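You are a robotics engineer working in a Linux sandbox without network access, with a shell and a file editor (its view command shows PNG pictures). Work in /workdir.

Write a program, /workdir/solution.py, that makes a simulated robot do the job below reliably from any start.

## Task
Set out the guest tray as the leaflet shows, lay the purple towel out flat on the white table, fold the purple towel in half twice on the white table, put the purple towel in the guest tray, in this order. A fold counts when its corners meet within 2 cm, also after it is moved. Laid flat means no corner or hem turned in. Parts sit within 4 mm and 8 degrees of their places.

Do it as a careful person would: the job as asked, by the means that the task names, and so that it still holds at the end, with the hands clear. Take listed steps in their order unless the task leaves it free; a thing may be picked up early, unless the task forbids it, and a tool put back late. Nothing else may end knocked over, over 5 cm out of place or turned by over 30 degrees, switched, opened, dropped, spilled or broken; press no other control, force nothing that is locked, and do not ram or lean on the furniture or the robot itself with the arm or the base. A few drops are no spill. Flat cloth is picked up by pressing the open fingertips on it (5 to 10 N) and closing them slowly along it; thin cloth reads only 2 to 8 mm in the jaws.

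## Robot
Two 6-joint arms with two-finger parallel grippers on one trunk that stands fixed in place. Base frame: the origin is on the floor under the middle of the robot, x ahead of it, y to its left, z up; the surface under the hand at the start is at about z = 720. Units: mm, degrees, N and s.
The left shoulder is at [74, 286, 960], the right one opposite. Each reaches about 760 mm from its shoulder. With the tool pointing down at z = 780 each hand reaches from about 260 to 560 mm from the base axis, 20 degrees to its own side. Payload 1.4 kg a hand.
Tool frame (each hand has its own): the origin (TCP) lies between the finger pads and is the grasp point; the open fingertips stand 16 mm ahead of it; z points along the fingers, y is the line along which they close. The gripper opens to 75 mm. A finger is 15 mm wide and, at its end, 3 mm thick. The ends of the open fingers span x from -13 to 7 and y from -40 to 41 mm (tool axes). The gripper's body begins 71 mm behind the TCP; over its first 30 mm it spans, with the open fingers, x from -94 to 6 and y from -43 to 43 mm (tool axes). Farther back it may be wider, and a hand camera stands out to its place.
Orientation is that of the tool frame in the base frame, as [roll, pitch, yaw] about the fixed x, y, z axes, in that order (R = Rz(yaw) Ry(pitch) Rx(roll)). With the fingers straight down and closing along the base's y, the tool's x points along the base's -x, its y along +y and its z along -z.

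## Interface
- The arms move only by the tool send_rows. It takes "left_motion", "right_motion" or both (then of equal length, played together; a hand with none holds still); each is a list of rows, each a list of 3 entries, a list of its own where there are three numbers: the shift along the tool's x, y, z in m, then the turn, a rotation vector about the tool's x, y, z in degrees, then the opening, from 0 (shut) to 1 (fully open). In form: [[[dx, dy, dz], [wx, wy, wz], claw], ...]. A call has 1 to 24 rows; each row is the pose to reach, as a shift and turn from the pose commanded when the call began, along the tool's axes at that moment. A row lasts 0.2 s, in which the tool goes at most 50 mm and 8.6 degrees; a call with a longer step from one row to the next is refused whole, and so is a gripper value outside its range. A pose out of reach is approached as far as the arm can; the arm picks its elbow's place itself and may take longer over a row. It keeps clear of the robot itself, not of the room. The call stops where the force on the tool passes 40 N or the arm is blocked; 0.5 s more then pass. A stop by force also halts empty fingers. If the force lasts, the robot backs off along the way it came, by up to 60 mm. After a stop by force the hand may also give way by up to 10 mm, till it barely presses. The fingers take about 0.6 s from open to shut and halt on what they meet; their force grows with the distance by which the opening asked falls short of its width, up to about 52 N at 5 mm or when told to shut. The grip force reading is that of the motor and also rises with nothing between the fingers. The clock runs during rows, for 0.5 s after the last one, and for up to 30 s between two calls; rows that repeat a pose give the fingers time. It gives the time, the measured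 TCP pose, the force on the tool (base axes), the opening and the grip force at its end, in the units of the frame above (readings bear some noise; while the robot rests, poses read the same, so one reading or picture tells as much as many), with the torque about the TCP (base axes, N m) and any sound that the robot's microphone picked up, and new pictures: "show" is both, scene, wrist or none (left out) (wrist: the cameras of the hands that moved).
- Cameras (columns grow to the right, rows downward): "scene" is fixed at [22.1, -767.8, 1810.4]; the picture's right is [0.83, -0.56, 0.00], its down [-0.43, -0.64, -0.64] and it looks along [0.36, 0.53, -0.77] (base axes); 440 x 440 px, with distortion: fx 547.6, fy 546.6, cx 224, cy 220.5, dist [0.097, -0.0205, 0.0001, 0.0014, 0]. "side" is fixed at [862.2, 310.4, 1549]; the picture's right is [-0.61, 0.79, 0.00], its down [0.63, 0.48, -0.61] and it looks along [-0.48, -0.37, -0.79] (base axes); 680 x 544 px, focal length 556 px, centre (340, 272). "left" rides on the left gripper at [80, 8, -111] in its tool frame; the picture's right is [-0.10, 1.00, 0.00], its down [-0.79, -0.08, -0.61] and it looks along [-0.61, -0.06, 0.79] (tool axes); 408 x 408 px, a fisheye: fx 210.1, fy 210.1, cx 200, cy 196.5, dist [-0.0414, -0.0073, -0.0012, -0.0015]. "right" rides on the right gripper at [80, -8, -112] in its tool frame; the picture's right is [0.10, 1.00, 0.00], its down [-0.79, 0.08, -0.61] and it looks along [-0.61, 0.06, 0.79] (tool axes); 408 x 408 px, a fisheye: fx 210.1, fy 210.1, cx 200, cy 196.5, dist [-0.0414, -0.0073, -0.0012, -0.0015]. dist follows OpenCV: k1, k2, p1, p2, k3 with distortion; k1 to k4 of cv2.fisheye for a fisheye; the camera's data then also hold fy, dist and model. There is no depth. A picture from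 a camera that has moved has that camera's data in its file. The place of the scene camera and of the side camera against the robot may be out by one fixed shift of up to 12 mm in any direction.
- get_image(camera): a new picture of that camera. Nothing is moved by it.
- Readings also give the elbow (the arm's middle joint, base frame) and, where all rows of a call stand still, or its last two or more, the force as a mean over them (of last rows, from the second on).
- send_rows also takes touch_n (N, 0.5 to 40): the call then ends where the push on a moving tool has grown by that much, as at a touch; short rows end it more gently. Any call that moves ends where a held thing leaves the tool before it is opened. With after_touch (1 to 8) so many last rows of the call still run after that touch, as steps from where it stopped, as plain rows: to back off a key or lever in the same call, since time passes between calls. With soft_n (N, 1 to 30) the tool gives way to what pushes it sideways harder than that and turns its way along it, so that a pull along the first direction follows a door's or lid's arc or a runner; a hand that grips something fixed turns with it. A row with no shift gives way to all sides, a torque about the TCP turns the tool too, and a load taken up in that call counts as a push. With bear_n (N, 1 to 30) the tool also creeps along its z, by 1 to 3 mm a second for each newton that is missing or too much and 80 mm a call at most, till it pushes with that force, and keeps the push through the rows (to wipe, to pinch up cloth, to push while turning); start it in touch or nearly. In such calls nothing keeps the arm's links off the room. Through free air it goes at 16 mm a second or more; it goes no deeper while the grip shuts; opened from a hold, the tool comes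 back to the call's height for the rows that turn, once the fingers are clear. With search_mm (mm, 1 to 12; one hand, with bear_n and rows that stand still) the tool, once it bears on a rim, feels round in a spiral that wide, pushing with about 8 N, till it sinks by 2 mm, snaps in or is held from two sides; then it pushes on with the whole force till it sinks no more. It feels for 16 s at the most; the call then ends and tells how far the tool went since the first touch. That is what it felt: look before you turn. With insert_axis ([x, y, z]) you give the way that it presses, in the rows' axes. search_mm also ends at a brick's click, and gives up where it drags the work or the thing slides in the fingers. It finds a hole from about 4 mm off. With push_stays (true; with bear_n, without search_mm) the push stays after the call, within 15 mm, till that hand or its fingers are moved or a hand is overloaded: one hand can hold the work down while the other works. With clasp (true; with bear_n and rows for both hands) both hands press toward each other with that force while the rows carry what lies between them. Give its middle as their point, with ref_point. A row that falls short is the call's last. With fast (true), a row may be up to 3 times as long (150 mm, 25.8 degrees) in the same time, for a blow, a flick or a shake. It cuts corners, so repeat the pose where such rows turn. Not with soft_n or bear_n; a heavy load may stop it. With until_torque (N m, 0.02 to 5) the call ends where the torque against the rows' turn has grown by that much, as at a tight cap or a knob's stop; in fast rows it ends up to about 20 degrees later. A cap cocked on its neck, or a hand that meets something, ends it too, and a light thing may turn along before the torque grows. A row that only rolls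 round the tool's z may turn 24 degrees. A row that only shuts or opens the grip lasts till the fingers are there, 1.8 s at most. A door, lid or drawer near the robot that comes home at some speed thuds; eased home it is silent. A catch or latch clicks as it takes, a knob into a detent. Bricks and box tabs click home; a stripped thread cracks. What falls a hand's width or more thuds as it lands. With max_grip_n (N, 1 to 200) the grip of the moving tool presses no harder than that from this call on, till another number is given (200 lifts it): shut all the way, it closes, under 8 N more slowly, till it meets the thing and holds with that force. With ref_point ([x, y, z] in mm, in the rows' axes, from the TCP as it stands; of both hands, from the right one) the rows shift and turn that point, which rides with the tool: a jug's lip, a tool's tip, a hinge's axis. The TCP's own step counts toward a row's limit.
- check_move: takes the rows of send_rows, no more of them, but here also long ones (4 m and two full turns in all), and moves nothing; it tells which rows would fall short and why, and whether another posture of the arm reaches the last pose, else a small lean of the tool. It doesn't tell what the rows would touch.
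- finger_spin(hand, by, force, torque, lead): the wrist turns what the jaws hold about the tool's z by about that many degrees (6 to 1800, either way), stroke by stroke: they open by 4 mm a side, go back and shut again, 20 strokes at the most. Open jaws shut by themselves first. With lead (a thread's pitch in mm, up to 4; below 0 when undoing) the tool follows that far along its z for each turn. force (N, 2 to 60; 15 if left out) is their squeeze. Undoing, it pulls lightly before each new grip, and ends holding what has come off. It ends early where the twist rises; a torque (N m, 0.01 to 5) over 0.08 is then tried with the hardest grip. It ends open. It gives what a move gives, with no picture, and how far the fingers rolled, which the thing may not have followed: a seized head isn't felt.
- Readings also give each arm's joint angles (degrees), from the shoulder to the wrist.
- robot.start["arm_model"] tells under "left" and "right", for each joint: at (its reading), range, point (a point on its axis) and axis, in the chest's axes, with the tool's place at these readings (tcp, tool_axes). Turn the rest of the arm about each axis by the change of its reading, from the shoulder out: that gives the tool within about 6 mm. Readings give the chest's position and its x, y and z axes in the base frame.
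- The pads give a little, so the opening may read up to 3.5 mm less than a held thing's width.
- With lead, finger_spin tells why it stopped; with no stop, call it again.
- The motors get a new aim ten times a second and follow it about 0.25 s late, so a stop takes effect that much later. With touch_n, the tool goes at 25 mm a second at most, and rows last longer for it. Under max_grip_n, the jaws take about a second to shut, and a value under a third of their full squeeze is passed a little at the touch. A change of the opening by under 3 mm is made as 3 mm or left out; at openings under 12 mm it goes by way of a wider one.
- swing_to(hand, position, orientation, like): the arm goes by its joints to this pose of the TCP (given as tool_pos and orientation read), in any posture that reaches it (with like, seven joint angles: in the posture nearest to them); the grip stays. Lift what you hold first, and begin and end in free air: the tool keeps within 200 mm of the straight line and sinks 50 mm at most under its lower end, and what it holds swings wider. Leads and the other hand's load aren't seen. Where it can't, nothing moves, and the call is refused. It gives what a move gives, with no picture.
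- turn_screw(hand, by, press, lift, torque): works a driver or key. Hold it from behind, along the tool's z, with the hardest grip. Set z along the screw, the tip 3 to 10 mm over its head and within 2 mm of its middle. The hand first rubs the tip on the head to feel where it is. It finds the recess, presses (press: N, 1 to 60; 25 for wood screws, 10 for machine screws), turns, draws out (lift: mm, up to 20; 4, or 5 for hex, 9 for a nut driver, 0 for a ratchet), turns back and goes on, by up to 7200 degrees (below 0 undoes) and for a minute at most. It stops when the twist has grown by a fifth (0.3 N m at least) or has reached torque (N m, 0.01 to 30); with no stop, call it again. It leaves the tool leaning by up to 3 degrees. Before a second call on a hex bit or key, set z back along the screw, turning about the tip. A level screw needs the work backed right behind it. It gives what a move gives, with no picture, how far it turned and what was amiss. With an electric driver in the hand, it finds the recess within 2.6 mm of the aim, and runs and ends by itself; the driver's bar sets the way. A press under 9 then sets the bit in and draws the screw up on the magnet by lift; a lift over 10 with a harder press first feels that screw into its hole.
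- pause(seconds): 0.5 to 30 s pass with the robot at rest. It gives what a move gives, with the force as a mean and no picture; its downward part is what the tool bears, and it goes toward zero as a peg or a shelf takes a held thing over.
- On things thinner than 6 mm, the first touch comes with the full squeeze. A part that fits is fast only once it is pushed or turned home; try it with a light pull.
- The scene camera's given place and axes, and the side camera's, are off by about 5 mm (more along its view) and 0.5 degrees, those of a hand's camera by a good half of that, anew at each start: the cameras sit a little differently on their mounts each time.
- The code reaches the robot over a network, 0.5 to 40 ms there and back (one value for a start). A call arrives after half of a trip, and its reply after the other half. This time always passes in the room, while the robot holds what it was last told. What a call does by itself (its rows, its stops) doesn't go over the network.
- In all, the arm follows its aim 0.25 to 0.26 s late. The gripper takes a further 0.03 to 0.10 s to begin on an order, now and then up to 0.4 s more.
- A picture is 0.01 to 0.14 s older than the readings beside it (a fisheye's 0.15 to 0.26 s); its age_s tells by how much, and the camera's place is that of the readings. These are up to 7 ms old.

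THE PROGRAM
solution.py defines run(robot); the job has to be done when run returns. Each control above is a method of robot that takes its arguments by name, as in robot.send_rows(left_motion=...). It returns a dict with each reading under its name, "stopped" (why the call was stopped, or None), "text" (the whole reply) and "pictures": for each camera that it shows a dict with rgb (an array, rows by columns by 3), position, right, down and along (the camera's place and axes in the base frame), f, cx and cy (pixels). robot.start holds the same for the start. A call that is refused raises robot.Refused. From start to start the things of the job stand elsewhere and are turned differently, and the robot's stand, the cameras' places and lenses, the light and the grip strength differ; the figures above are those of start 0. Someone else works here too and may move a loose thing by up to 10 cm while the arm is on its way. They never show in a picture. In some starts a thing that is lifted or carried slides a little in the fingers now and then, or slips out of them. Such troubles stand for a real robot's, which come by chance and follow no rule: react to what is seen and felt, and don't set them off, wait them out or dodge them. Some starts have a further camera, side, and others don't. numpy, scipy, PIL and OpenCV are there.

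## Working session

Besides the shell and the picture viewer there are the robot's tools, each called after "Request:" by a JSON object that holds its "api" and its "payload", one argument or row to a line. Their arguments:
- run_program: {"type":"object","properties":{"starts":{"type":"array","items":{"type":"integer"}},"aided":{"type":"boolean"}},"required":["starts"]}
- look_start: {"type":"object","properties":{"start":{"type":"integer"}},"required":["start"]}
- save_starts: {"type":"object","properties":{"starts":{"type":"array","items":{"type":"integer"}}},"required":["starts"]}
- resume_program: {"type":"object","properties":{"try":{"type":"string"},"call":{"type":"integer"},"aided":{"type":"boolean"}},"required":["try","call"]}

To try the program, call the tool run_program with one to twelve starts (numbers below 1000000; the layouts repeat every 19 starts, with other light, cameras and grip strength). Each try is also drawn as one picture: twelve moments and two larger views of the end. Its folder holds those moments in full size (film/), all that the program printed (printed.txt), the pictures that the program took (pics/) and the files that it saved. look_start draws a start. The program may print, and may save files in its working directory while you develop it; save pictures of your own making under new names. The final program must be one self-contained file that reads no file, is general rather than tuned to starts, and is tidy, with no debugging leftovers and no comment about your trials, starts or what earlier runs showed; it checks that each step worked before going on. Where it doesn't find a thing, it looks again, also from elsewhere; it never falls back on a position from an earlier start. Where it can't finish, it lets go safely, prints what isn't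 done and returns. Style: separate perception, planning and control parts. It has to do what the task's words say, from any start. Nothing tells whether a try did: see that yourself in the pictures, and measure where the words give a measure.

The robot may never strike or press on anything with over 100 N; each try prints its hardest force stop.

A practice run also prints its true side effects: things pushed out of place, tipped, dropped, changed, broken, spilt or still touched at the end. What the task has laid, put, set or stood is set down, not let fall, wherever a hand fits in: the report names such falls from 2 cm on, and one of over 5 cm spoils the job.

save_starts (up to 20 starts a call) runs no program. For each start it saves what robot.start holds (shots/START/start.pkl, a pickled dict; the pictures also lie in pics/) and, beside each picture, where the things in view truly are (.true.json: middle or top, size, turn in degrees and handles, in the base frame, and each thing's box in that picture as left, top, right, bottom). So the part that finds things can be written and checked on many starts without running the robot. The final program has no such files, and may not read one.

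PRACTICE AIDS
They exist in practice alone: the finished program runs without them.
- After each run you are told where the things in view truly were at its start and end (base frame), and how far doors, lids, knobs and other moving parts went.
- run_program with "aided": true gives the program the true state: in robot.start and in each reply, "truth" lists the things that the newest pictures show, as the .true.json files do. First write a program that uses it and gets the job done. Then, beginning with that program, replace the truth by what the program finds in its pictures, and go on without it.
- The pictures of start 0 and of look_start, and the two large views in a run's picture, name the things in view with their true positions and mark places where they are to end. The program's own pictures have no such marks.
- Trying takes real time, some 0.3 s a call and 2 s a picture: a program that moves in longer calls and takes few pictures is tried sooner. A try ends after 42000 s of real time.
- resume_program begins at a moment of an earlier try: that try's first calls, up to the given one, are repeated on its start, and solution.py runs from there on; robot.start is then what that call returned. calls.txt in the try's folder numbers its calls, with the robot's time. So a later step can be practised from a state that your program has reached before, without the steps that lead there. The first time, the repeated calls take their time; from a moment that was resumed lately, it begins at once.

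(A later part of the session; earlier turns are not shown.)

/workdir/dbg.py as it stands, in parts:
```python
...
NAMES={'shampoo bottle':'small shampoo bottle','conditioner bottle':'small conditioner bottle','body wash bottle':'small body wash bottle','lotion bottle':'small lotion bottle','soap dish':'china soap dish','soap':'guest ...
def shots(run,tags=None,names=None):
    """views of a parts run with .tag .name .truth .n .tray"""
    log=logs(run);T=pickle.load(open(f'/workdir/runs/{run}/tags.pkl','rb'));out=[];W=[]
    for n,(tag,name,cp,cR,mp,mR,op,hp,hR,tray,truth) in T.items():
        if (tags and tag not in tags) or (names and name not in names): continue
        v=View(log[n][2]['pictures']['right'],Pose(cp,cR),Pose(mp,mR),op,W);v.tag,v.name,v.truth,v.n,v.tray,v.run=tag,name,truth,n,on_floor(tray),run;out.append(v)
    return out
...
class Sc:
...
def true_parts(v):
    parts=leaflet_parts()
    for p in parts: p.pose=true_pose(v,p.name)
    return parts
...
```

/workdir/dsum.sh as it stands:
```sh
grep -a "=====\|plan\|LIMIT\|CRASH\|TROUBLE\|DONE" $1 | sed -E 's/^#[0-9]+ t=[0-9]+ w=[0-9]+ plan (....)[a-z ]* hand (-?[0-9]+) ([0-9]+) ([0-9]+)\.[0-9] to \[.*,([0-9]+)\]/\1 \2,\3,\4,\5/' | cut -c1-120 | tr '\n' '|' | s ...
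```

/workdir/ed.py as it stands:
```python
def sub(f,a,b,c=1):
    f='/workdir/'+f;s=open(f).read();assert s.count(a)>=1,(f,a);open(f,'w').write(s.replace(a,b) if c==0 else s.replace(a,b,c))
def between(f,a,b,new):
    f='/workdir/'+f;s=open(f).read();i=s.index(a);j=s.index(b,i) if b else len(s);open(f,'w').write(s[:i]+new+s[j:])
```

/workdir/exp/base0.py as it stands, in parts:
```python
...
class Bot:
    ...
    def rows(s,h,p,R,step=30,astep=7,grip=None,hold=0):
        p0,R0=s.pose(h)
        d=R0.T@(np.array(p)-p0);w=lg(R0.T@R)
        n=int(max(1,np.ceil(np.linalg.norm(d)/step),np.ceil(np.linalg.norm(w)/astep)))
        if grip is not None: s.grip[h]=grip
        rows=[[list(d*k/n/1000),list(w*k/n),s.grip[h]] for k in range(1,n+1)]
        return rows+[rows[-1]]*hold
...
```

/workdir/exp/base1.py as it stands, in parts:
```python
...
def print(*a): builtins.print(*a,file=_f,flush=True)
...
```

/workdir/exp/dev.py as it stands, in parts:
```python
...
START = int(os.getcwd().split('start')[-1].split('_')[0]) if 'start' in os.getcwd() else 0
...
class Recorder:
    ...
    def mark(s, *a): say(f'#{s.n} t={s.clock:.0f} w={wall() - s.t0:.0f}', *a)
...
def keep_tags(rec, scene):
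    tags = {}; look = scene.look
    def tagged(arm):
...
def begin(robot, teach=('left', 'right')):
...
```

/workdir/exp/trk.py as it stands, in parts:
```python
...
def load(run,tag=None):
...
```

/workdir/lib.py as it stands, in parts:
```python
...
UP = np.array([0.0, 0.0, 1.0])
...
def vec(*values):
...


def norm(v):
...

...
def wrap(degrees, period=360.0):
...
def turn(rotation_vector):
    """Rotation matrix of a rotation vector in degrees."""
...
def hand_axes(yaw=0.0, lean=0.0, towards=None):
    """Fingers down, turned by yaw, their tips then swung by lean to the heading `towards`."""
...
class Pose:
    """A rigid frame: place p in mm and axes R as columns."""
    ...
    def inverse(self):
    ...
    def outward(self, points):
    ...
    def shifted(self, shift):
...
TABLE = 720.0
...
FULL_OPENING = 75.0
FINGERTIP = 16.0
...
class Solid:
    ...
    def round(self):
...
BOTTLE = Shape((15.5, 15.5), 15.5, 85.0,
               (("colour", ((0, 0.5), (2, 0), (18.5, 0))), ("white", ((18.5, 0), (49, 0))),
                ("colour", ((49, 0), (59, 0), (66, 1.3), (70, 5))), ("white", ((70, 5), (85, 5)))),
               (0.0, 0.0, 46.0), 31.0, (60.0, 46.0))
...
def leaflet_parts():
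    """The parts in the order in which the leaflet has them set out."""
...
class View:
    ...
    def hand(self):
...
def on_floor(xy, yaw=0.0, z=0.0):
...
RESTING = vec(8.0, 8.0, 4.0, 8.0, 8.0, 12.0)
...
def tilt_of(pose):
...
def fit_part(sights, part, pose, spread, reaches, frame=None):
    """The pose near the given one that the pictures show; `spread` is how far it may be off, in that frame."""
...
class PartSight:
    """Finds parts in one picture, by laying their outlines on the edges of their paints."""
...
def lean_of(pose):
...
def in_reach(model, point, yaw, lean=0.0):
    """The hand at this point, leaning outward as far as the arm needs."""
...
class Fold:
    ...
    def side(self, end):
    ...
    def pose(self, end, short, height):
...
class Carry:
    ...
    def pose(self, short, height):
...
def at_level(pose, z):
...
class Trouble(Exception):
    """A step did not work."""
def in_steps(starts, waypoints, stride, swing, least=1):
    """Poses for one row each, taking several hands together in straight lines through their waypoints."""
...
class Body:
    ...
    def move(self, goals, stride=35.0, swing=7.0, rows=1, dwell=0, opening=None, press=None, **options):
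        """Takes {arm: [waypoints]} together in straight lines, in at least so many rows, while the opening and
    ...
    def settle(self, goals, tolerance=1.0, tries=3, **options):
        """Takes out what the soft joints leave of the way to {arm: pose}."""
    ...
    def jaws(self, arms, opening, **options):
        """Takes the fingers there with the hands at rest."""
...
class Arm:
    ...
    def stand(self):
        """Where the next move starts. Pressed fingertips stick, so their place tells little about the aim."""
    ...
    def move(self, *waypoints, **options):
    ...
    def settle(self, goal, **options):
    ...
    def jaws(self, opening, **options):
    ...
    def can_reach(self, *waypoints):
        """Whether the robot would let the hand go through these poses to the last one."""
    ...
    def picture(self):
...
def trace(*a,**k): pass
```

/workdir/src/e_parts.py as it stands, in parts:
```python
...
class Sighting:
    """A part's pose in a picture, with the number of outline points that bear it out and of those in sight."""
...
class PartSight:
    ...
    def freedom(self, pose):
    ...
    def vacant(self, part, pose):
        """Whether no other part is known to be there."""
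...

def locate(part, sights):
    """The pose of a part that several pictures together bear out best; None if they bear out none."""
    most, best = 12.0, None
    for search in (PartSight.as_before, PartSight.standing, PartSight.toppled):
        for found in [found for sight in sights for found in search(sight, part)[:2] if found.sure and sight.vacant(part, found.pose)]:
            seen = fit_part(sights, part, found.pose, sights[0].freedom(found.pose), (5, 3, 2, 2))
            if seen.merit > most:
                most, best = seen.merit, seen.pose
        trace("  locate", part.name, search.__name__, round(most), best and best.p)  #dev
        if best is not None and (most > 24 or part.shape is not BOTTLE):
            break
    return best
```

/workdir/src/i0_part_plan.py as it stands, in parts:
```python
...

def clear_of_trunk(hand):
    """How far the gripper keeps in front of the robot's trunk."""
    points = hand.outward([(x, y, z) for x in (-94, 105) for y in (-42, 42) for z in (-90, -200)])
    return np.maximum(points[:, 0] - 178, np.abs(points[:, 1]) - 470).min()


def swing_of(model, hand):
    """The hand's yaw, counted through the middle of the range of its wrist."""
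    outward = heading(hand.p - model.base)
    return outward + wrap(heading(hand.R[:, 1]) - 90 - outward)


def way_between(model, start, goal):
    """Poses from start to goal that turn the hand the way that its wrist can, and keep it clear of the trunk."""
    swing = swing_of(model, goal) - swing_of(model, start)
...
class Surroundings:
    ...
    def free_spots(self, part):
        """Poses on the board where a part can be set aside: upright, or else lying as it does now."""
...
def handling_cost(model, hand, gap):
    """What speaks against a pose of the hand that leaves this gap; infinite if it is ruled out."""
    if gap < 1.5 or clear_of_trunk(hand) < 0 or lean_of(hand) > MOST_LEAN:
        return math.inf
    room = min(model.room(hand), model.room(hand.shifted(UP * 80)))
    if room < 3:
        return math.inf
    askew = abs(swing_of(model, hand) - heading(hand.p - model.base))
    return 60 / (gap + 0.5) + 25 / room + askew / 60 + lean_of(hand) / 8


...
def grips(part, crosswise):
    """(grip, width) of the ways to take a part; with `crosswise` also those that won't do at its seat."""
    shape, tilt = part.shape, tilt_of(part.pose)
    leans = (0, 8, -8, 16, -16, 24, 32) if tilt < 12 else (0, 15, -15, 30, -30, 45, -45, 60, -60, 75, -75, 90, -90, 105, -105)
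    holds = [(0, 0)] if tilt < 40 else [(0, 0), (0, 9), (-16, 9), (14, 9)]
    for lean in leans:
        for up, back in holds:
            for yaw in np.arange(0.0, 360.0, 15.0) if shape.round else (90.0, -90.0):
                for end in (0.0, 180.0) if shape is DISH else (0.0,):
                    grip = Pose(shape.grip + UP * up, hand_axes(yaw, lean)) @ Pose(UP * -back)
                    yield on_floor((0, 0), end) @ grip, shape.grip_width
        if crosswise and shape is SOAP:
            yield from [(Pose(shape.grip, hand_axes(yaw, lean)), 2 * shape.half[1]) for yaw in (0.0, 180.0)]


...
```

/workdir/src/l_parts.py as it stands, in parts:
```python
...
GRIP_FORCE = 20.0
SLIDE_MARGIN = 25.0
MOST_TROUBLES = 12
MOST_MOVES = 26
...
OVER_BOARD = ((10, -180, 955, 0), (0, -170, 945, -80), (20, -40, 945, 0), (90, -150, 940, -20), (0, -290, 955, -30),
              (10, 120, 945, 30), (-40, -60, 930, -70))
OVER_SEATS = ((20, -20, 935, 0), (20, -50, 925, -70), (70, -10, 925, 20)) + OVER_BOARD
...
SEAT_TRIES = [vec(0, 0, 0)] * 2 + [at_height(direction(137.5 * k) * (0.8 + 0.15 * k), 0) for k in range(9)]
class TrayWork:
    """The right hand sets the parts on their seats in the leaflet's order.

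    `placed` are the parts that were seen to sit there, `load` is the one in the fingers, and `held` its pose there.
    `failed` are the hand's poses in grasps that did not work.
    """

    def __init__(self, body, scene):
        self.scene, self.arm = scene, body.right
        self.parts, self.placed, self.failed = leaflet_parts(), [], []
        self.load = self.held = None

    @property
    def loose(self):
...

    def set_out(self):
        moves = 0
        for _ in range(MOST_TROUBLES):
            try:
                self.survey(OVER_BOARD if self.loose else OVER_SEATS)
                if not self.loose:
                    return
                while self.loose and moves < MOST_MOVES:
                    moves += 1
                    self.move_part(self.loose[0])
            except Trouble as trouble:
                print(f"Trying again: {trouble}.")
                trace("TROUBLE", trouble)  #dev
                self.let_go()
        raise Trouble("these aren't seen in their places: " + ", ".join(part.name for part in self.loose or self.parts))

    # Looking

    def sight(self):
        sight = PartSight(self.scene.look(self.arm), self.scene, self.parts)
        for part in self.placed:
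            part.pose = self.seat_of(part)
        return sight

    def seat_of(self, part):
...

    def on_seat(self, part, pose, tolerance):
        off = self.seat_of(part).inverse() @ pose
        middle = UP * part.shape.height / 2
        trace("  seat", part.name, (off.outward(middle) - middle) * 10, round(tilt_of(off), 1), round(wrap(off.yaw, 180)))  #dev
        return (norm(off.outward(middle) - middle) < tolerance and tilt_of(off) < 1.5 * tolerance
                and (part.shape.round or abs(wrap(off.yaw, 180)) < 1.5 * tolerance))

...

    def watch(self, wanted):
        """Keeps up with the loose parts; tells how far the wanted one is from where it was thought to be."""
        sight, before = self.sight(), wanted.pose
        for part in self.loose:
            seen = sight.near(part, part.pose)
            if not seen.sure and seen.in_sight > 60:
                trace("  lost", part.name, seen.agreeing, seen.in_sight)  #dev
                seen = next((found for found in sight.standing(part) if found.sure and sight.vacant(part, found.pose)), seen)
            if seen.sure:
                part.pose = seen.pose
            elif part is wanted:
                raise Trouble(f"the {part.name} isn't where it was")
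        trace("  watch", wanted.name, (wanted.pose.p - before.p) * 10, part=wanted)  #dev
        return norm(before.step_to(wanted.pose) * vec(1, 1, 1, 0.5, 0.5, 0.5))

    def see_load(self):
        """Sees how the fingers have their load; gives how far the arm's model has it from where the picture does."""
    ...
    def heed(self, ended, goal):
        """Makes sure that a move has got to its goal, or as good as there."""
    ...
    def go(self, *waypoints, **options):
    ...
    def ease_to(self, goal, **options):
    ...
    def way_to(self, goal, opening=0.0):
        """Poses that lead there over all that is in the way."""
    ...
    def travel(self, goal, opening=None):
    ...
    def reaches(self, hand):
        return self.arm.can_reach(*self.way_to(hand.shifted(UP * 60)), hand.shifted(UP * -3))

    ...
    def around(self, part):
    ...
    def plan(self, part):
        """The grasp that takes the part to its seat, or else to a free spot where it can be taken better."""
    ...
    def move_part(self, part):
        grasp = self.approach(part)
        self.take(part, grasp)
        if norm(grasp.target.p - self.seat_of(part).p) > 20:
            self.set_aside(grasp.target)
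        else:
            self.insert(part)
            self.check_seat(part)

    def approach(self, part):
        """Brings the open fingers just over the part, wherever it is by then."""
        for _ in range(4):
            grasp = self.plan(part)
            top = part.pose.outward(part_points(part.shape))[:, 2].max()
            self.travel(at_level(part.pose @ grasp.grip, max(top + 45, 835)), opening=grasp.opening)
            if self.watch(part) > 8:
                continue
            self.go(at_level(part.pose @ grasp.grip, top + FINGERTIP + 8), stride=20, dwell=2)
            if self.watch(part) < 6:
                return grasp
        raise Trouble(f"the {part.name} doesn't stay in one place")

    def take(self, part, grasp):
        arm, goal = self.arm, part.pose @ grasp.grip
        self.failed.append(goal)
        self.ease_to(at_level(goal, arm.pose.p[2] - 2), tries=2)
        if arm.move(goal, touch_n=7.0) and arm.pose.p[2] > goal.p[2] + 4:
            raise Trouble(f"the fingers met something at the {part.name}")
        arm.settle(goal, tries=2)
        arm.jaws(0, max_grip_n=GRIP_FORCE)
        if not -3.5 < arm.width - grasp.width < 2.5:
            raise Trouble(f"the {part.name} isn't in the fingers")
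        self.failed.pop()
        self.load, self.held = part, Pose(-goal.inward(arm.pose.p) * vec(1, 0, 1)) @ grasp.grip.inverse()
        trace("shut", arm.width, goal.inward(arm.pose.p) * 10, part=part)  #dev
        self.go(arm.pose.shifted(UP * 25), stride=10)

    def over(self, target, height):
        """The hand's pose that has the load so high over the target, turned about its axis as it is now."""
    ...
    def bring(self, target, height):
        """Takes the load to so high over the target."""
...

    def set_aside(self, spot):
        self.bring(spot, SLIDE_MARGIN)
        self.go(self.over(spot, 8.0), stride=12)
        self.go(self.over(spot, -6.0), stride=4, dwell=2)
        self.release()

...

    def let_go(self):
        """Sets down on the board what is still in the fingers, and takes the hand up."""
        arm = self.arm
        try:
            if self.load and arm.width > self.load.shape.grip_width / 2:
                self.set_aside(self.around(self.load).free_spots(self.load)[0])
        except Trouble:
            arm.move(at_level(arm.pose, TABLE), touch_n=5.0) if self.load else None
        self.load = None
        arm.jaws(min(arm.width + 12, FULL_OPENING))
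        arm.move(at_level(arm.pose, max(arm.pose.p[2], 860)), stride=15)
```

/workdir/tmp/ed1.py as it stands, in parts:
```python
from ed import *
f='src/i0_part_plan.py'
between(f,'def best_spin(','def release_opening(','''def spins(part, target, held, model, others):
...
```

Request:
{"api": "run_program", "payload": {
  "starts": [0,1,2,3,4,5],
  "aided": true
}}

```text
start 0: the program ran to its end; ended at 1 s after 96 calls; force stops 0; side effects: none; picture: runs/029_start0/film.png
truly, at the start (base frame, mm): small shampoo bottle middle [465.0, -385.0, 770.0], turned -83.0 degrees; small conditioner bottle middle [530.0, -315.0, 770.0], turned -84.0 degrees; small body wash bottle middle [530.0, -385.0, 770.0], turned -97.0 degrees; small lotion bottle middle [465.0, -315.0, 770.0], turned -97.0 degrees; china soap dish middle [375.0, -323.0, 736.0], turned -88.0 degrees; guest soap middle [290.0, -395.0, 739.0], turned -92.0 degrees; cotton pad jar middle [387.0, -403.0, 756.0], turned -90.0 degrees; wooden jar lid middle [278.0, -320.0, 737.0], turned -88.0 degrees; purple towel middle [584.0, 277.0, 733.0], its own corners [[713.0, 147.0, 727.0], [669.0, 414.0, 723.0], [427.0, 391.0, 725.0], [495.0, 143.0, 723.0]], 53% lying open; white table top [615.0, -260.0, 720.0], turned -90.0 degrees; guest tray top [405.0, -55.0, 734.0], turned -90.0 degrees; green work board middle [395.0, -190.0, 724.0], turned -90.0 degrees; bamboo guest tray middle [405.0, -112.0, 741.0], turned -90.0 degrees; guest tray leaflet middle [755.0, -262.0, 853.0], turned -97.0 degrees
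truly, at the end (base frame, mm): small shampoo bottle middle [465.0, -385.0, 770.0], turned -83.0 degrees; small conditioner bottle middle [530.0, -315.0, 770.0], turned -84.0 degrees; small body wash bottle middle [530.0, -385.0, 770.0], turned -97.0 degrees; small lotion bottle middle [465.0, -315.0, 770.0], turned -97.0 degrees; china soap dish middle [375.0, -323.0, 736.0], turned -88.0 degrees; guest soap middle [290.0, -395.0, 739.0], turned -92.0 degrees; cotton pad jar middle [387.0, -403.0, 756.0], turned -90.0 degrees; wooden jar lid middle [278.0, -320.0, 737.0], turned -88.0 degrees; purple towel middle [584.0, 277.0, 733.0], its own corners [[713.0, 147.0, 727.0], [669.0, 414.0, 723.0], [427.0, 391.0, 725.0], [495.0, 143.0, 723.0]], 53% lying open; white table top [615.0, -260.0, 720.0], turned -90.0 degrees; guest tray top [405.0, -55.0, 734.0], turned -90.0 degrees; green work board middle [395.0, -190.0, 724.0], turned -90.0 degrees; bamboo guest tray middle [405.0, -112.0, 741.0], turned -90.0 degrees; guest tray leaflet middle [755.0, -262.0, 853.0], turned -97.0 degrees

start 1: the program ran to its end; ended at 2 s after 96 calls; force stops 0; side effects: none; picture: runs/029_start1/film.png
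truly, at the start (base frame, mm): small shampoo bottle middle [420.0, -409.0, 770.0], turned 45.0 degrees; small conditioner bottle middle [495.0, -301.0, 770.0], turned 177.0 degrees; small body wash bottle middle [480.0, -385.0, 770.0], turned -97.0 degrees; small lotion bottle middle [396.0, -299.0, 770.0], turned -4.0 degrees; china soap dish middle [325.0, -323.0, 736.0], turned -88.0 degrees; guest soap middle [240.0, -395.0, 739.0], turned -92.0 degrees; cotton pad jar middle [337.0, -403.0, 756.0], turned -90.0 degrees; wooden jar lid middle [228.0, -320.0, 737.0], turned -88.0 degrees; purple towel middle [547.0, 276.0, 733.0], its own corners [[581.0, 96.0, 727.0], [695.0, 342.0, 723.0], [482.0, 459.0, 725.0], [399.0, 215.0, 723.0]], 54% lying open; white table top [565.0, -260.0, 720.0], turned -90.0 degrees; guest tray top [355.0, -55.0, 734.0], turned -90.0 degrees; bamboo guest tray middle [355.0, -112.0, 741.0], turned -90.0 degrees; green work board middle [345.0, -190.0, 724.0], turned -90.0 degrees; guest tray leaflet middle [648.0, -135.0, 853.0], turned -89.0 degrees
truly, at the end (base frame, mm): small shampoo bottle middle [420.0, -409.0, 770.0], turned 45.0 degrees; small conditioner bottle middle [495.0, -301.0, 770.0], turned 177.0 degrees; small body wash bottle middle [480.0, -385.0, 770.0], turned -97.0 degrees; small lotion bottle middle [396.0, -299.0, 770.0], turned -4.0 degrees; china soap dish middle [325.0, -323.0, 736.0], turned -88.0 degrees; guest soap middle [240.0, -395.0, 739.0], turned -92.0 degrees; cotton pad jar middle [337.0, -403.0, 756.0], turned -90.0 degrees; wooden jar lid middle [228.0, -320.0, 737.0], turned -88.0 degrees; purple towel middle [547.0, 276.0, 733.0], its own corners [[581.0, 96.0, 727.0], [695.0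, 342.0, 723.0], [482.0, 459.0, 725.0], [399.0, 215.0, 723.0]], 54% lying open; white table top [565.0, -260.0, 720.0], turned -90.0 degrees; guest tray top [355.0, -55.0, 734.0], turned -90.0 degrees; bamboo guest tray middle [355.0, -112.0, 741.0], turned -90.0 degrees; green work board middle [345.0, -190.0, 724.0], turned -90.0 degrees; guest tray leaflet middle [648.0, -135.0, 853.0], turned -89.0 degrees

start 2: the program ran to its end; ended at 4 s after 96 calls; force stops 0; side effects: none; picture: runs/029_start2/film.png
truly, at the start (base frame, mm): small shampoo bottle middle [415.0, -435.0, 770.0], turned -83.0 degrees; small conditioner bottle middle [488.0, -356.0, 770.0], turned -94.0 degrees; small body wash bottle middle [480.0, -435.0, 770.0], turned -97.0 degrees; small lotion bottle middle [415.0, -365.0, 770.0], turned -97.0 degrees; china soap dish middle [325.0, -373.0, 736.0], turned -88.0 degrees; guest soap middle [240.0, -445.0, 739.0], turned -92.0 degrees; cotton pad jar middle [354.0, -460.0, 756.0], turned -68.0 degrees; wooden jar lid middle [228.0, -370.0, 737.0], turned -88.0 degrees; purple towel middle [569.0, 234.0, 733.0], its own corners [[618.0, 57.0, 727.0], [711.0, 312.0, 723.0], [489.0, 411.0, 725.0], [426.0, 160.0, 723.0]], 54% lying open; white table top [565.0, -310.0, 720.0], turned -90.0 degrees; guest tray top [355.0, -105.0, 734.0], turned -90.0 degrees; bamboo guest tray middle [355.0, -162.0, 741.0], turned -90.0 degrees; green work board middle [345.0, -240.0, 724.0], turned -90.0 degrees
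truly, at the end (base frame, mm): small shampoo bottle middle [415.0, -435.0, 770.0], turned -83.0 degrees; small conditioner bottle middle [488.0, -356.0, 770.0], turned -94.0 degrees; small body wash bottle middle [480.0, -435.0, 770.0], turned -97.0 degrees; small lotion bottle middle [415.0, -365.0, 770.0], turned -97.0 degrees; china soap dish middle [325.0, -373.0, 736.0], turned -88.0 degrees; guest soap middle [240.0, -445.0, 739.0], turned -92.0 degrees; cotton pad jar middle [354.0, -460.0, 756.0], turned -68.0 degrees; wooden jar lid middle [228.0, -370.0, 737.0], turned -88.0 degrees; purple towel middle [569.0, 234.0, 733.0], its own corners [[618.0, 57.0, 727.0], [711.0, 312.0, 723.0], [489.0, 411.0, 725.0], [426.0, 160.0, 723.0]], 54% lying open; white table top [565.0, -310.0, 720.0], turned -90.0 degrees; guest tray top [355.0, -105.0, 734.0], turned -90.0 degrees; bamboo guest tray middle [355.0, -162.0, 741.0], turned -90.0 degrees; green work board middle [345.0, -240.0, 724.0], turned -90.0 degrees

start 3: the program ran to its end; ended at 0 s after 96 calls; force stops 0; side effects: none; picture: runs/029_start3/film.png
truly, at the start (base frame, mm): small shampoo bottle middle [415.0, -535.0, 770.0], turned -83.0 degrees; small conditioner bottle middle [472.0, -473.0, 770.0], turned -117.0 degrees; small body wash bottle middle [494.0, -548.0, 770.0], turned 58.0 degrees; small lotion bottle middle [415.0, -465.0, 770.0], turned -97.0 degrees; china soap dish middle [325.0, -473.0, 736.0], turned -88.0 degrees; guest soap middle [240.0, -545.0, 739.0], turned -92.0 degrees; cotton pad jar middle [308.0, -548.0, 756.0], turned 90.0 degrees; wooden jar lid middle [228.0, -470.0, 737.0], turned -88.0 degrees; purple towel middle [564.0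, 101.0, 733.0], its own corners [[630.0, -70.0, 727.0], [698.0, 193.0, 723.0], [467.0, 269.0, 725.0], [429.0, 14.0, 723.0]], 54% lying open; white table top [565.0, -410.0, 720.0], turned -90.0 degrees; guest tray top [355.0, -205.0, 734.0], turned -90.0 degrees; bamboo guest tray middle [355.0, -262.0, 741.0], turned -90.0 degrees; green work board middle [345.0, -340.0, 724.0], turned -90.0 degrees
truly, at the end (base frame, mm): small shampoo bottle middle [415.0, -535.0, 770.0], turned -83.0 degrees; small conditioner bottle middle [472.0, -473.0, 770.0], turned -117.0 degrees; small body wash bottle middle [494.0, -548.0, 770.0], turned 58.0 degrees; small lotion bottle middle [415.0, -465.0, 770.0], turned -97.0 degrees; china soap dish middle [325.0, -473.0, 736.0], turned -88.0 degrees; guest soap middle [240.0, -545.0, 739.0], turned -92.0 degrees; cotton pad jar middle [308.0, -548.0, 756.0], turned 90.0 degrees; wooden jar lid middle [228.0, -470.0, 737.0], turned -88.0 degrees; purple towel middle [564.0, 101.0, 733.0], its own corners [[630.0, -70.0, 727.0], [698.0, 193.0, 723.0], [467.0, 269.0, 725.0], [429.0, 14.0, 723.0]], 54% lying open; white table top [565.0, -410.0, 720.0], turned -90.0 degrees; guest tray top [355.0, -205.0, 734.0], turned -90.0 degrees; bamboo guest tray middle [355.0, -262.0, 741.0], turned -90.0 degrees; green work board middle [345.0, -340.0, 724.0], turned -90.0 degrees

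start 4: the program ran to its end; ended at 0 s after 96 calls; force stops 0; side effects: none; picture: runs/029_start4/film.png
truly, at the start (base frame, mm): small shampoo bottle middle [416.0, -413.0, 770.0], turned -79.0 degrees; small conditioner bottle middle [493.0, -369.0, 770.0], turned -118.0 degrees; small body wash bottle middle [480.0, -435.0, 770.0], turned -97.0 degrees; small lotion bottle middle [415.0, -365.0, 770.0], turned -97.0 degrees; china soap dish middle [325.0, -373.0, 736.0], turned -88.0 degrees; guest soap middle [240.0, -445.0, 739.0], turned -92.0 degrees; cotton pad jar middle [337.0, -453.0, 756.0], turned -90.0 degrees; wooden jar lid middle [228.0, -370.0, 737.0], turned -88.0 degrees; purple towel middle [539.0, 226.0, 733.0], its own corners [[567.0, 45.0, 727.0], [689.0, 288.0, 723.0], [479.0, 411.0, 725.0], [389.0, 170.0, 723.0]], 54% lying open; white table top [565.0, -310.0, 720.0], turned -90.0 degrees; guest tray top [355.0, -105.0, 734.0], turned -90.0 degrees; bamboo guest tray middle [355.0, -162.0, 741.0], turned -90.0 degrees; green work board middle [345.0, -240.0, 724.0], turned -90.0 degrees
truly, at the end (base frame, mm): small shampoo bottle middle [416.0, -413.0, 770.0], turned -79.0 degrees; small conditioner bottle middle [493.0, -369.0, 770.0], turned -118.0 degrees; small body wash bottle middle [480.0, -435.0, 770.0], turned -97.0 degrees; small lotion bottle middle [415.0, -365.0, 770.0], turned -97.0 degrees; china soap dish middle [325.0, -373.0, 736.0], turned -88.0 degrees; guest soap middle [240.0, -445.0, 739.0], turned -92.0 degrees; cotton pad jar middle [337.0, -453.0, 756.0], turned -90.0 degrees; wooden jar lid middle [228.0, -370.0, 737.0], turned -88.0 degrees; purple towel middle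 [539.0, 226.0, 733.0], its own corners [[567.0, 45.0, 727.0], [689.0, 288.0, 723.0], [479.0, 411.0, 725.0], [389.0, 170.0, 723.0]], 54% lying open; white table top [565.0, -310.0, 720.0], turned -90.0 degrees; guest tray top [355.0, -105.0, 734.0], turned -90.0 degrees; bamboo guest tray middle [355.0, -162.0, 741.0], turned -90.0 degrees; green work board middle [345.0, -240.0, 724.0], turned -90.0 degrees

start 5: the program ran to its end; ended at 2 s after 96 calls; force stops 0; side effects: none; picture: runs/029_start5/film.png
truly, at the start (base frame, mm): small shampoo bottle middle [412.0, -472.0, 770.0], turned -106.0 degrees; small conditioner bottle middle [480.0, -415.0, 770.0], turned -84.0 degrees; small body wash bottle middle [480.0, -485.0, 770.0], turned -97.0 degrees; small lotion bottle middle [415.0, -415.0, 770.0], turned -97.0 degrees; china soap dish middle [325.0, -423.0, 736.0], turned -88.0 degrees; guest soap middle [240.0, -495.0, 739.0], turned -92.0 degrees; cotton pad jar middle [337.0, -503.0, 756.0], turned -90.0 degrees; wooden jar lid middle [228.0, -420.0, 737.0], turned -88.0 degrees; purple towel middle [529.0, 171.0, 733.0], its own corners [[549.0, -11.0, 727.0], [681.0, 226.0, 723.0], [477.0, 358.0, 725.0], [376.0, 121.0, 723.0]], 54% lying open; white table top [565.0, -360.0, 720.0], turned -90.0 degrees; guest tray top [355.0, -155.0, 734.0], turned -90.0 degrees; green work board middle [345.0, -290.0, 724.0], turned -90.0 degrees; bamboo guest tray middle [355.0, -212.0, 741.0], turned -90.0 degrees; guest tray leaflet middle [673.0, -268.0, 853.0], turned -99.0 degrees
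truly, at the end (base frame, mm): small shampoo bottle middle [412.0, -472.0, 770.0], turned -106.0 degrees; small conditioner bottle middle [480.0, -415.0, 770.0], turned -84.0 degrees; small body wash bottle middle [480.0, -485.0, 770.0], turned -97.0 degrees; small lotion bottle middle [415.0, -415.0, 770.0], turned -97.0 degrees; china soap dish middle [325.0, -423.0, 736.0], turned -88.0 degrees; guest soap middle [240.0, -495.0, 739.0], turned -92.0 degrees; cotton pad jar middle [337.0, -503.0, 756.0], turned -90.0 degrees; wooden jar lid middle [228.0, -420.0, 737.0], turned -88.0 degrees; purple towel middle [529.0, 171.0, 733.0], its own corners [[549.0, -11.0, 727.0], [681.0, 226.0, 723.0], [477.0, 358.0, 725.0], [376.0, 121.0, 723.0]], 54% lying open; white table top [565.0, -360.0, 720.0], turned -90.0 degrees; guest tray top [355.0, -155.0, 734.0], turned -90.0 degrees; green work board middle [345.0, -290.0, 724.0], turned -90.0 degrees; bamboo guest tray middle [355.0, -212.0, 741.0], turned -90.0 degrees; guest tray leaflet middle [673.0, -268.0, 853.0], turned -99.0 degrees
```

```bash
cd /workdir; cat > t83.py <<'EOF'
import pickle,glob,re,collections
from lib import *
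D=[]
for f in glob.glob('runs/029_start*/scan.pkl'):
    for y,z,yaw,lean,t in pickle.load(open(f,'rb')):
        m=re.search(r"row 3: ([^;]*); short by ([\d.]+) mm and ([\d.]+)",t)
        if m and 'body' in m[1] and 'row 2:' not in t and float(m[3])<3: D.append((y,z,yaw,lean,80+float(m[2])))
pickle.dump(D,open('tmp/bodyscan.pkl','wb'));print(len(D))
d={k[:4]:k[4] for k in D}
for y in (-160,-270,-370,-470):
  for z in (750,800,860):
    print(y,z,' | '.join(' '.join(f"{d.get((y,z,yaw,lean),0):3.0f}" for lean in(-40,-20,0,20)) for yaw in (-120,-90,-60,-30,0,30,60,90)))
EOF
python t83.py
```

```text
293
-160 750   0   0   0   0 | 230 230   0   0 | 203 210 225 250 | 170 186 249 291 |   0 155 255 302 |   0 186 243 283 |   0   0 222 233 |   0   0 230 230
-160 800   0   0   0   0 | 230 231   0   0 | 206 211 221 230 | 197 192 200 217 |   0 173 171 192 |   0 192 202 219 |   0   0 223 232 |   0   0   0 231
-160 860   0   0   0   0 | 230 211   0   0 | 207 205 204 202 |   0 194 191 190 |   0 177 171 170 |   0 194 191 208 |   0   0 204 202 |   0   0   0 210
-270 750 269 257 266   0 | 229 229 229 229 | 203 213 225 251 | 171 186 248 292 |   0 157 255 302 | 171 186 243 284 | 204 213 222 234 | 229 229 229 229
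-270 800 272 273 265   0 | 229 229 229 229 | 207 213 221 232 | 198 193 200 222 |   0 177 214 240 |   0 193 201 222 | 207 213 222 233 | 229 229 229 229
-270 860 274 215 213   0 | 229 210 208 208 | 208 206 205 205 |   0 196 191 190 |   0 179 222 262 |   0 196 203 223 | 208 206 205 205 | 229 210 208 208
-370 750 246 257 265 253 | 229 228 228 228 | 204 212 223 251 |   0 184 249 292 |   0 155 255 302 | 171 184 243 277 | 205 213 222 232 | 229 228 228   0
-370 800 272 273 265 234 | 229 228 228 228 | 208 212 221 230 |   0 192 201 231 |   0 174 171 233 | 197 192 201 219 | 208 213 222 232 | 229 228 228   0
-370 860 273 215 210 207 | 221 209 208 208 |   0 206 204 204 |   0 195 210 252 |   0 175 171 170 |   0 195 191 190 | 208 206 204 204 | 229 209 208   0
-470 750   0   0 213 215 |   0   0 185 187 |   0   0 223 251 |   0 132 245 292 |   0 155 171 191 | 171 186 200 219 | 205 213 215 215 | 229 228   0   0
-470 800   0   0 213 215 |   0   0   0 124 |   0   0 115 182 |   0 153 149 178 |   0 174 171 191 | 189 188 201 219 | 205 213 214 205 | 229 229   0   0
-470 860   0   0   0   0 |   0   0   0 138 |   0   0   0 175 |   0 155 149 149 |   0 175 171 170 |   0 184 184 184 | 195 194 190   0 | 229   0   0   0
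```

```bash
cd /workdir && cat > t84.py <<'EOF'
import pickle
from lib import *
D=np.array([d for d in pickle.load(open('tmp/bodyscan.pkl','rb')) if d[0] in(-160,-370)])
def pts(v):
    xf,zc,yb,xb,yc=v[1:]
    return np.array([(x,y,16) for x in(-7,6) for y in(-33,33)]+[(x,y,z) for x in np.linspace(xb,8,4) for y in(-yb,yb) for z in np.linspace(-71,-110,5)]+[(x,y,z) for x in np.linspace(20,xf,8) for y in(-yc,yc) for z in np.linspace(-zc,-140,6)])
def lim(v):
    P=pts(v);o=[]
    for y,z,yaw,lean,x in D:
        W=P@hand_axes(yaw,lean).T;o.append((170-W[:,0]-np.maximum(W[:,2]+z-v[0],0)*6).max())
    return np.array(o)
from scipy.optimize import differential_evolution
r=differential_evolution(lambda v:np.mean(np.minimum(np.abs(lim(v)-D[:,4]),25)),[(840,900),(80,115),(70,110),(50,62),(-100,-60),(10,45)],maxiter=25,popsize=8,seed=1)
print(r.x.round(),r.fun);e=lim(r.x)-D[:,4];print(np.percentile(e,[2,10,25,50,75,90,98]).round());print([(*D[i].astype(int).tolist(),int(e[i])) for i in np.argsort(e)[:10]])
EOF
python t84.py
```

```text
[870.  80. 110.  59. -76.  10.] 5.640645676503948
[-19.  -7.  -2.   0.   4.  12.  29.]
[(-370, 860, -30, 20, 252, -65), (-370, 800, -120, 20, 234, -28), (-160, 860, 30, 20, 208, -21), (-370, 860, -30, 0, 210, -18), (-370, 860, -120, -20, 215, -15), (-370, 800, -120, 0, 265, -10), (-370, 750, -30, 20, 292, -10), (-160, 750, -30, 20, 291, -9), (-160, 750, 0, 20, 302, -8), (-370, 750, 0, 20, 302, -8)]
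```

```bash
cd /workdir && cat > t85.py <<'EOF'
from dbg import *
R={}
for d in sorted(glob.glob('runs/02[78]_start*')):
    vs=shots(d[5:],('see_load','check_seat'),('soap dish','lid'))
    for i,v in enumerate(vs):
        parts=true_parts(v);p=next(q for q in parts if q.name==v.name);t=v.truth[NAMES[p.name]];seat=v.tray@Pose(p.seat);h=p.shape.height/2
        off=np.array(t['centre'])-seat.outward(UP*h)
        if norm(off[:2])>5 or off[2]>4.5: continue
        ss=[PartSight(v,Sc(v),parts)];tag=v.tag
        if tag=='check_seat' and i and vs[i-1].tag==tag and vs[i-1].n>v.n-4: ss.append(PartSight(vs[i-1],Sc(v),parts));tag='two'
        s=fit_part(ss,p,seat,RESTING,(8,5,3,2,2));o=s.pose.outward(UP*h)-seat.outward(UP*h)
        R.setdefault((p.name,tag),[]).append((t['tilt'],round(off[2]),round(tilt_of(s.pose),1),round(o[2],1),round(norm(o[:2]),1)))
for k,r in R.items():
    r=sorted(r);print(k,' '.join(f'{a},{b}>{c},{d},{e}' for a,b,c,d,e in r[::1+len(r)//30]))
EOF
python t85.py
```

```text
('soap dish', 'see_load') 0,0>0.1,0.3,1.0 0,0>0.8,-0.7,1.5 0,0>1.0,-0.6,0.3 0,0>1.4,-0.6,0.6 0,0>6.0,-6.9,4.7 0,0>12.9,0.1,4.5 0,0>24.4,0.4,8.1 1,1>12.7,-0.9,16.9 1,4>2.4,0.8,2.0 2,3>2.0,1.0,5.1 2,4>9.6,-2.9,7.9 3,1>3.8,-0.3,0.9 3,3>1.5,1.3,4.3 3,3>2.2,0.7,3.6 3,3>3.3,1.8,3.9 3,3>9.1,-3.5,5.3 3,4>6.8,-2.8,6.0 4,2>3.6,0.6,5.4 4,2>5.9,0.7,3.8 4,2>11.8,-7.9,7.1 4,3>2.0,1.3,7.0 4,3>13.0,-7.5,6.3 5,2>3.2,-0.1,1.1
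('soap dish', 'check_seat') 0,0>0.1,-0.4,0.5 0,0>0.4,-1.7,1.6 0,0>0.4,0.1,1.0 0,0>0.6,0.7,0.6 0,0>0.8,-0.5,0.9 0,0>0.9,-1.0,0.4 0,0>0.9,-0.6,1.0 0,0>1.0,-1.3,0.7 0,0>1.1,-0.3,0.5 0,0>1.3,-1.3,1.6 0,0>1.4,0.4,1.7 0,0>1.6,-0.1,2.0 0,0>2.1,-1.0,2.4 4,2>2.9,1.9,1.0 4,2>5.0,1.8,1.9 4,3>2.7,1.5,3.4 4,3>3.6,2.1,1.5 4,3>4.0,1.1,2.8 4,3>4.1,1.9,4.8 4,3>5.2,2.3,4.0 5,2>5.6,1.3,1.1
('lid', 'see_load') 0,0>1.8,0.4,1.8 0,4>0.8,3.4,3.4 1,0>0.7,-0.7,1.7 1,0>2.2,-0.6,1.4 1,2>1.1,1.3,1.1 1,4>0.9,3.4,2.1 2,0>1.7,-0.3,4.5 4,4>4.0,3.9,6.1
('lid', 'check_seat') 0,0>1.0,-0.4,2.5 0,0>1.3,0.3,0.3 0,0>1.5,0.2,1.2 0,0>1.6,-0.5,0.4 0,0>1.6,-0.5,1.8 0,0>1.7,0.1,2.1 0,0>2.2,-0.8,1.2 0,0>2.7,-1.2,1.2 0,0>2.9,-1.3,1.5 0,0>4.2,0.6,1.0 0,0>9.3,-1.9,2.5 0,0>9.4,-1.0,2.5 0,0>9.9,0.3,0.6
('soap dish', 'two') 0,0>0.3,-1.2,1.3 0,0>0.4,-1.2,0.7 0,0>0.5,-1.0,0.6 0,0>0.5,-0.7,1.0 0,0>0.6,-0.4,1.2 0,0>0.9,-0.5,0.7 0,0>1.0,-1.0,0.7 0,0>1.1,-0.3,1.3 4,2>2.6,2.3,1.8 4,2>2.8,1.5,0.6 4,3>3.1,2.4,4.1 4,3>4.0,2.2,3.3
('lid', 'two') 0,0>0.8,-0.3,0.3 0,0>0.9,-0.3,1.0 0,0>1.5,-0.6,0.9 0,0>1.9,0.1,1.5 0,0>2.0,-0.1,0.4 0,0>2.8,-0.7,1.1 0,0>4.2,0.8,1.8 0,0>4.9,1.4,1.1
```

```bash
cd /workdir && cat > tmp/ed2.py <<'EOF'
from ed import *
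f='src/i0_part_plan.py'
between(f,'def clear_of_trunk(','def swing_of(','''def clear_of_trunk(hand):
    """How far the gripper keeps in front of the robot's trunk, with room to turn."""
    points = hand.outward([(x, y, z) for x in (-94, 105) for y in (-42, 42) for z in (-90, -200)])
    return np.maximum(points[:, 0] - 178, np.abs(points[:, 1]) - 470).min()


def clear_of_pedestal(hand):
    """How far the gripper keeps off the block that the trunk stands on."""
    x, y, z = hand.outward([(x, y, z) for x in (-76, 8) for y in (-59, 59) for z in (-71, -110)]
                           + [(x, 0, z) for x in (50, 85) for z in (-105, -140)] + [(0, -40, 10), (0, 40, 10)]).T
    return np.max([x - 170, np.abs(y) - 470, z - 875], axis=0).min()


''')
sub(f,'gap < 1.5 or clear_of_trunk(hand) < 0 or','gap < 1.5 or clear_of_pedestal(hand) < -10 or')
sub(f,'askew / 60 + lean_of(hand) / 8','askew / 60 + lean_of(hand) / 8 + max(8 - clear_of_pedestal(hand), 0) / 2')
sub(f,'(0, 8, -8, 16, -16, 24, 32)','(0, 8, -8, 16, -16, 24, -24, 32)')
f='src/l_parts.py'
between(f,'    def set_out(','    # Looking','''    def set_out(self):
        moves = 0
        for _ in range(MOST_TROUBLES):
            try:
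                self.survey(OVER_BOARD if self.loose else OVER_SEATS)
                if not self.loose:
                    break
                while self.loose and moves < MOST_MOVES:
                    moves += 1
                    self.move_part(self.loose[0])
            except Trouble as trouble:
                print(f"Trying again: {trouble}.")
                trace("TROUBLE", trouble)  #dev
                self.let_go()
        if self.loose:
            raise Trouble("these aren't in their places: " + ", ".join(part.name for part in self.loose))

''')
between(f,'    def on_seat(','    def watch(','''    def on_seat(self, part, pose, aside, rise):
        """Whether a part at this pose is no more than so far beside its seat and above it."""
        off, middle = self.seat_of(part).inverse() @ pose, UP * part.shape.height / 2
        shift = off.outward(middle) - middle
        trace("  seat", part.name, shift * 10, round(tilt_of(off), 1), round(wrap(off.yaw, 180)))  #dev
        return norm(shift[:2]) < aside and shift[2] < rise and (part.shape.round or abs(wrap(off.yaw, 180)) < 1.5 * aside)

    def survey(self, viewpoints):
        """Finds the parts anew, from as many viewpoints as that takes. What bears a placed part is in its place too."""
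        bases = [part.base for part in self.placed]
        missing, sights = sorted((part for part in self.parts if part not in bases), key=lambda part: part.hue is None), []
        for x, y, z, yaw in viewpoints:
            self.travel(in_reach(self.arm.model, self.scene.board.outward((x, y, z)), yaw), opening=0)
            sights.append(self.sight())
            for part in list(missing) if len(sights) > 1 else ():
                pose = locate(part, sights[-3:], 30.0 if part in self.placed else 12.0)
                if pose is not None:
                    missing.remove(part)
                    part.pose = pose
                    if part in self.placed and not self.on_seat(part, pose, 9.0, 9.0):
                        self.placed.remove(part)
            if not missing or (len(sights) > 3 and all(part in self.placed for part in missing)):
                return
        raise Trouble("these aren't found: " + ", ".join(part.name for part in missing))

''')
sub(f,'''        return self.arm.can_reach(*self.way_to(hand.shifted(UP * 60)), hand.shifted(UP * -3))''','''        return self.arm.can_reach(*self.way_to(hand.shifted(UP * 60)), hand.shifted(vec(-5, 0, -3)))''')
sub(f,'''        self.take(part, grasp)
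        if norm''','''        self.take(part, grasp)
        self.failed.pop()
        self.go(self.arm.pose.shifted(UP * 25), stride=10)
        if norm''')
sub(f,'''            grasp = self.plan(part)
            top''','''            grasp = self.plan(part)
            self.failed.append(part.pose @ grasp.grip)
            top''')
sub(f,'''            if self.watch(part) > 8:
                continue
            self.go(at_level(part.pose @ grasp.grip, top + FINGERTIP + 8), stride=20, dwell=2)
            if self.watch(part) < 6:
                return grasp
''','''            if self.watch(part) < 8:
                self.go(at_level(part.pose @ grasp.grip, top + FINGERTIP + 8), stride=20, dwell=2)
                if self.watch(part) < 6:
                    return grasp
            self.failed.pop()
''')
sub(f,'''        self.failed.append(goal)
        self.ease_to(at_level(goal, arm.pose.p[2] - 2), tries=2)
''','''        arm.settle(at_level(goal, arm.pose.p[2]), tries=2)
''')
sub(f,'''        self.failed.pop()
        self.load, self.held =''','''        self.load, self.held =''')
sub(f,'''part=part)  #dev
        self.go(arm.pose.shifted(UP * 25), stride=10)
''','''part=part)  #dev
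''')
between(f,'    def set_aside(','    def let_go(','''    def sink(self, target, height, **options):
        """Lowers the load toward this height over the target, with no more than a light push; gives the height reached."""
        goal = self.over(target, height)
        ended = self.arm.move(goal, dwell=2, press=FEATHER_PRESS, touch_n=14.0, **options)
        if ended and "as much as was asked" not in ended:
            self.heed(ended, goal)
        reached = (self.arm.pose @ self.held).p - target.p
        trace("down", reached[2], reached[:2] * 10, self.arm.force)  #dev
        return reached[2]

    def set_aside(self, spot):
        self.bring(spot, SLIDE_MARGIN)
        self.sink(spot, -6.0, stride=5)
        self.release()

    def insert(self, part):
        """Lowers the part into its seat. Where it stays on the rim, it is lifted and tried again."""
        rim = part.depth
        self.bring(self.seat_of(part), rim + SLIDE_MARGIN)
        self.ease_to(self.over(self.seat_of(part), max(rim + 5, 15)), tries=1)
        for shift in SEAT_TRIES:
            shift = shift + self.see_load()
            seat = self.seat_of(part).shifted(shift)
            self.ease_to(self.over(seat, rim + 3))
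            self.arm.picture(), trace("hover", part=part)  #dev
            if self.sink(seat, rim - 8, stride=4) < max(rim - 4, rim / 2):
                self.sink(seat, -3.0, stride=5)
                return self.release()
            self.go(self.over(seat, max(rim + 6, 15)), dwell=2, press=0)
        raise Trouble(f"the {part.name} doesn't go into its place")

    def release(self):
        arm, part = self.arm, self.load
        part.pose, self.load = arm.pose @ self.held, None
        arm.jaws(min(arm.width + 14.5, FULL_OPENING))
        trace("open", arm.width, part=part)  #dev
        self.go(arm.stand.shifted(UP * 48), stride=12, dwell=2, press=0)

    def check_seat(self, part):
        """A shallow seat, or a doubt, takes a second look from another side."""
        sights, rise = [self.sight()], part.depth / 2 - 1.5 + self.doubted.count(part)
        seen = fit_part(sights, part, part.pose, RESTING, (8, 5, 3, 2, 2))
        if part.depth < 8 or not (seen.sure and self.on_seat(part, seen.pose, 4.0, rise)):
            yaw = 5.0 if abs(swing_of(self.arm.model, self.arm.pose)) > 40 else -80.0
            self.travel(in_reach(self.arm.model, (max(part.pose.p[0], 300), part.pose.p[1], 880), yaw))
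            seen = fit_part(sights + [self.sight()], part, part.pose, RESTING, (8, 5, 3, 2, 2))
        trace("check", seen.agreeing, seen.in_sight, part=part)  #dev
        if seen.sure and not self.on_seat(part, seen.pose, 4.0 + self.doubted.count(part), rise):
            part.pose = seen.pose
            self.doubted.append(part)
            raise Trouble(f"the {part.name} doesn't sit in its place")
        self.placed.append(part)

''')
between(f,'    def let_go(',None,'''    def let_go(self):
        """Sets down what is still in the fingers, on the board if it can, and takes the hand up."""
        arm = self.arm
        if self.load and arm.width > self.load.shape.grip_width / 2:
            try:
                self.set_aside(self.around(self.load).free_spots(self.load)[0])
            except Trouble:
                if self.load:
                    arm.move(at_level(arm.pose, TABLE), touch_n=5.0)
        self.load = None
        arm.jaws(min(arm.width + 12, FULL_OPENING))
        arm.move(at_level(arm.pose, max(arm.pose.p[2], 860)), stride=15, press=0)
''')
sub(f,'''    `failed` are the hand's poses in grasps that did not work.''','''    `failed` are the hand's poses in grasps that did not work, `doubted` the parts that had to be set again.''')
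sub(f,'self.parts, self.placed, self.failed = leaflet_parts(), [], []','self.parts, self.placed, self.failed, self.doubted = leaflet_parts(), [], [], []')
sub(f,'SLIDE_MARGIN = 25.0\n','FEATHER_PRESS = 0.5\nSLIDE_MARGIN = 25.0\n')
f='src/e_parts.py'
between(f,'def locate(',None,'''def locate(part, sights, least_if_moved):
    """The pose of a part that several pictures together bear out best; None if they bear out none."""
    most, best = 12.0, None
    for search in (PartSight.as_before, PartSight.standing, PartSight.toppled):
        for found in [found for sight in sights for found in search(sight, part)[:2] if found.sure and sight.vacant(part, found.pose)]:
            seen = fit_part(sights, part, found.pose, sights[0].freedom(found.pose), (5, 3, 2, 2))
            if seen.merit > most:
                most, best = seen.merit, seen.pose
        trace("  locate", part.name, search.__name__, round(most), best and best.p)  #dev
        if best is not None and (most > 24 or part.shape is not BOTTLE):
            break
        most = max(most, least_if_moved)
    return best
''')
EOF
python tmp/ed2.py; cat > exp/e26.py <<'EOF'
MOST_TROUBLES=8
def fake_parts(rec,w,scene):
    def true(p):
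        t=rec.truth[NAMES[p.name]];return on_floor(t['centre'],t['yaw']+90,t['foot_top_z'][0])
    for p in w.parts: p.pose=true(p)
    globals()['locate']=lambda p,*s:p.pose
    globals()['fit_part']=lambda s,p,pose,*a:Sighting(pose,100,100,.5)
    w.on_seat=lambda *a:True
    R=w.arm;jaws=R.jaws;take=w.take
    def t(p,g):
        def j(o,**k): jaws(g.width);R.width=g.width
        R.jaws=j;take(p,g);R.jaws=jaws
    w.take=t
def drops(rec,w,which):
    """lets these parts fall once, somewhere on their way"""
    rng=np.random.default_rng(START);travel=w.travel;todo=[w.parts[k] for k in which]
    def t(goal,opening=None):
        if w.load in todo:
            todo.remove(w.load);rows=in_steps([w.arm.pose],[[p] for p in w.way_to(goal)],30,7);n=rng.integers(1,len(rows)+1)
            way=[r[0] for r in rows[:n]];w.go(*way[:-3]) if len(way)>3 else None
            w.arm.aim.opening=min(w.arm.width+20,75);w.arm.move(*way[-3:],dwell=2);name,w.load=w.load.name,None;w.arm.picture()
            raise Trouble(f'DROPPED {name} at {n}/{len(rows)}')
        travel(goal,opening)
    w.travel=t;survey=w.survey
    def s(v):
        try: survey(v)
        finally:
            for p in w.loose:
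                q=rec.truth[NAMES[p.name]]
                if q['tilt']>2 or p.pose is None or norm(p.pose.outward(UP*p.shape.height/2)-q['centre'])>5: rec.mark('FOUND',p.name,q['centre'],'tilt',q['tilt'],p.pose and (p.pose.outward(UP*p.shape.height/2)-q['centre'],round(tilt_of(p.pose))))
    w.survey=s
def experiment(robot):
    rec,body,scene,L,R=begin(robot,('right',))
    w=TrayWork(body,scene)
    if rec.fake: fake_parts(rec,w,scene)
    else: keep_tags(rec,scene);drops(rec,w,[START%4,(START+2)%4,4+(START//2)%4])
    w.set_out();rec.mark('DONE')
EOF
python build.py exp/e26.py && (python dry.py 3 8 > tmp/d1.txt 2>&1 & python dry.py 7 17 > tmp/d2.txt 2>&1; wait); sh dsum.sh tmp/d1.txt; sh dsum.sh tmp/d2.txt; grep -h "force on the tool changed" runs/028_start2/calls.txt | head -1 | cut -c1-300
```

```text
 3|   LIMIT 2 right [-53.  -2.  98.  80.  90. -53.] [ 182. -519. 1014.]|sham -83,0,60,734 0|cond 3,0,60,734 0|body 73,0,60,734 0|   LIMIT 80 right [-25.  56.  43.  80.  90. -98.] [ 495. -548.  890.]|loti -22,0,60,734 0|soap -88,0,26,734 0|soap -2,0,50,728 0|soap -90,0,75,739 0|#167 t=182 w=15 plan jar hand -45 0 72.0 to [419,-376,734] 0|#191 t=204 w=18 plan lid hand -58 0 72.0 to [419,-376,784] 0|#220 t=236 w=19 DONE
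 8|sham -128,0,60,734 0|cond 36,8,60,734 0|body -67,0,60,734 0|loti -7,0,60,734 0|soap -88,0,26,734 0|soap -94,24,75,739 0|#149 t=161 w=14 plan jar hand -30 0 72.0 to [419,-276,734] 0|#173 t=184 w=17 plan lid hand -58 0 72.0 to [419,-276,784] 0|#202 t=216 w=18 DONE|

 7|sham 22,0,60,734 0|cond 36,8,60,734 0|body -67,0,60,734 0|loti 8,0,60,734 0|soap 92,0,26,734 0|soap -92,0,75,739 0|#154 t=169 w=15 plan jar hand -15 0 72.0 to [419,-176,734] 0|#178 t=193 w=17 plan lid hand -58 0 72.0 to [419,-176,784] 0|#207 t=226 w=18 DONE|
 17|   LIMIT 2 right [-4.  6. 91. 81. 90. -4.] [ 321. -320. 1012.]|sham -128,0,60,734 0|cond 36,8,60,734 0|body -27,0,60,734 0|loti -22,0,60,734 0|soap -88,0,26,734 0|soap -11,0,75,739 0|#153 t=164 w=14 plan jar hand -30 0 72.0 to [419,-326,734] 0|#177 t=187 w=17 plan lid hand 47 0 72.0 to [419,-326,784] 0|#207 t=224 w=18 DONE|
```

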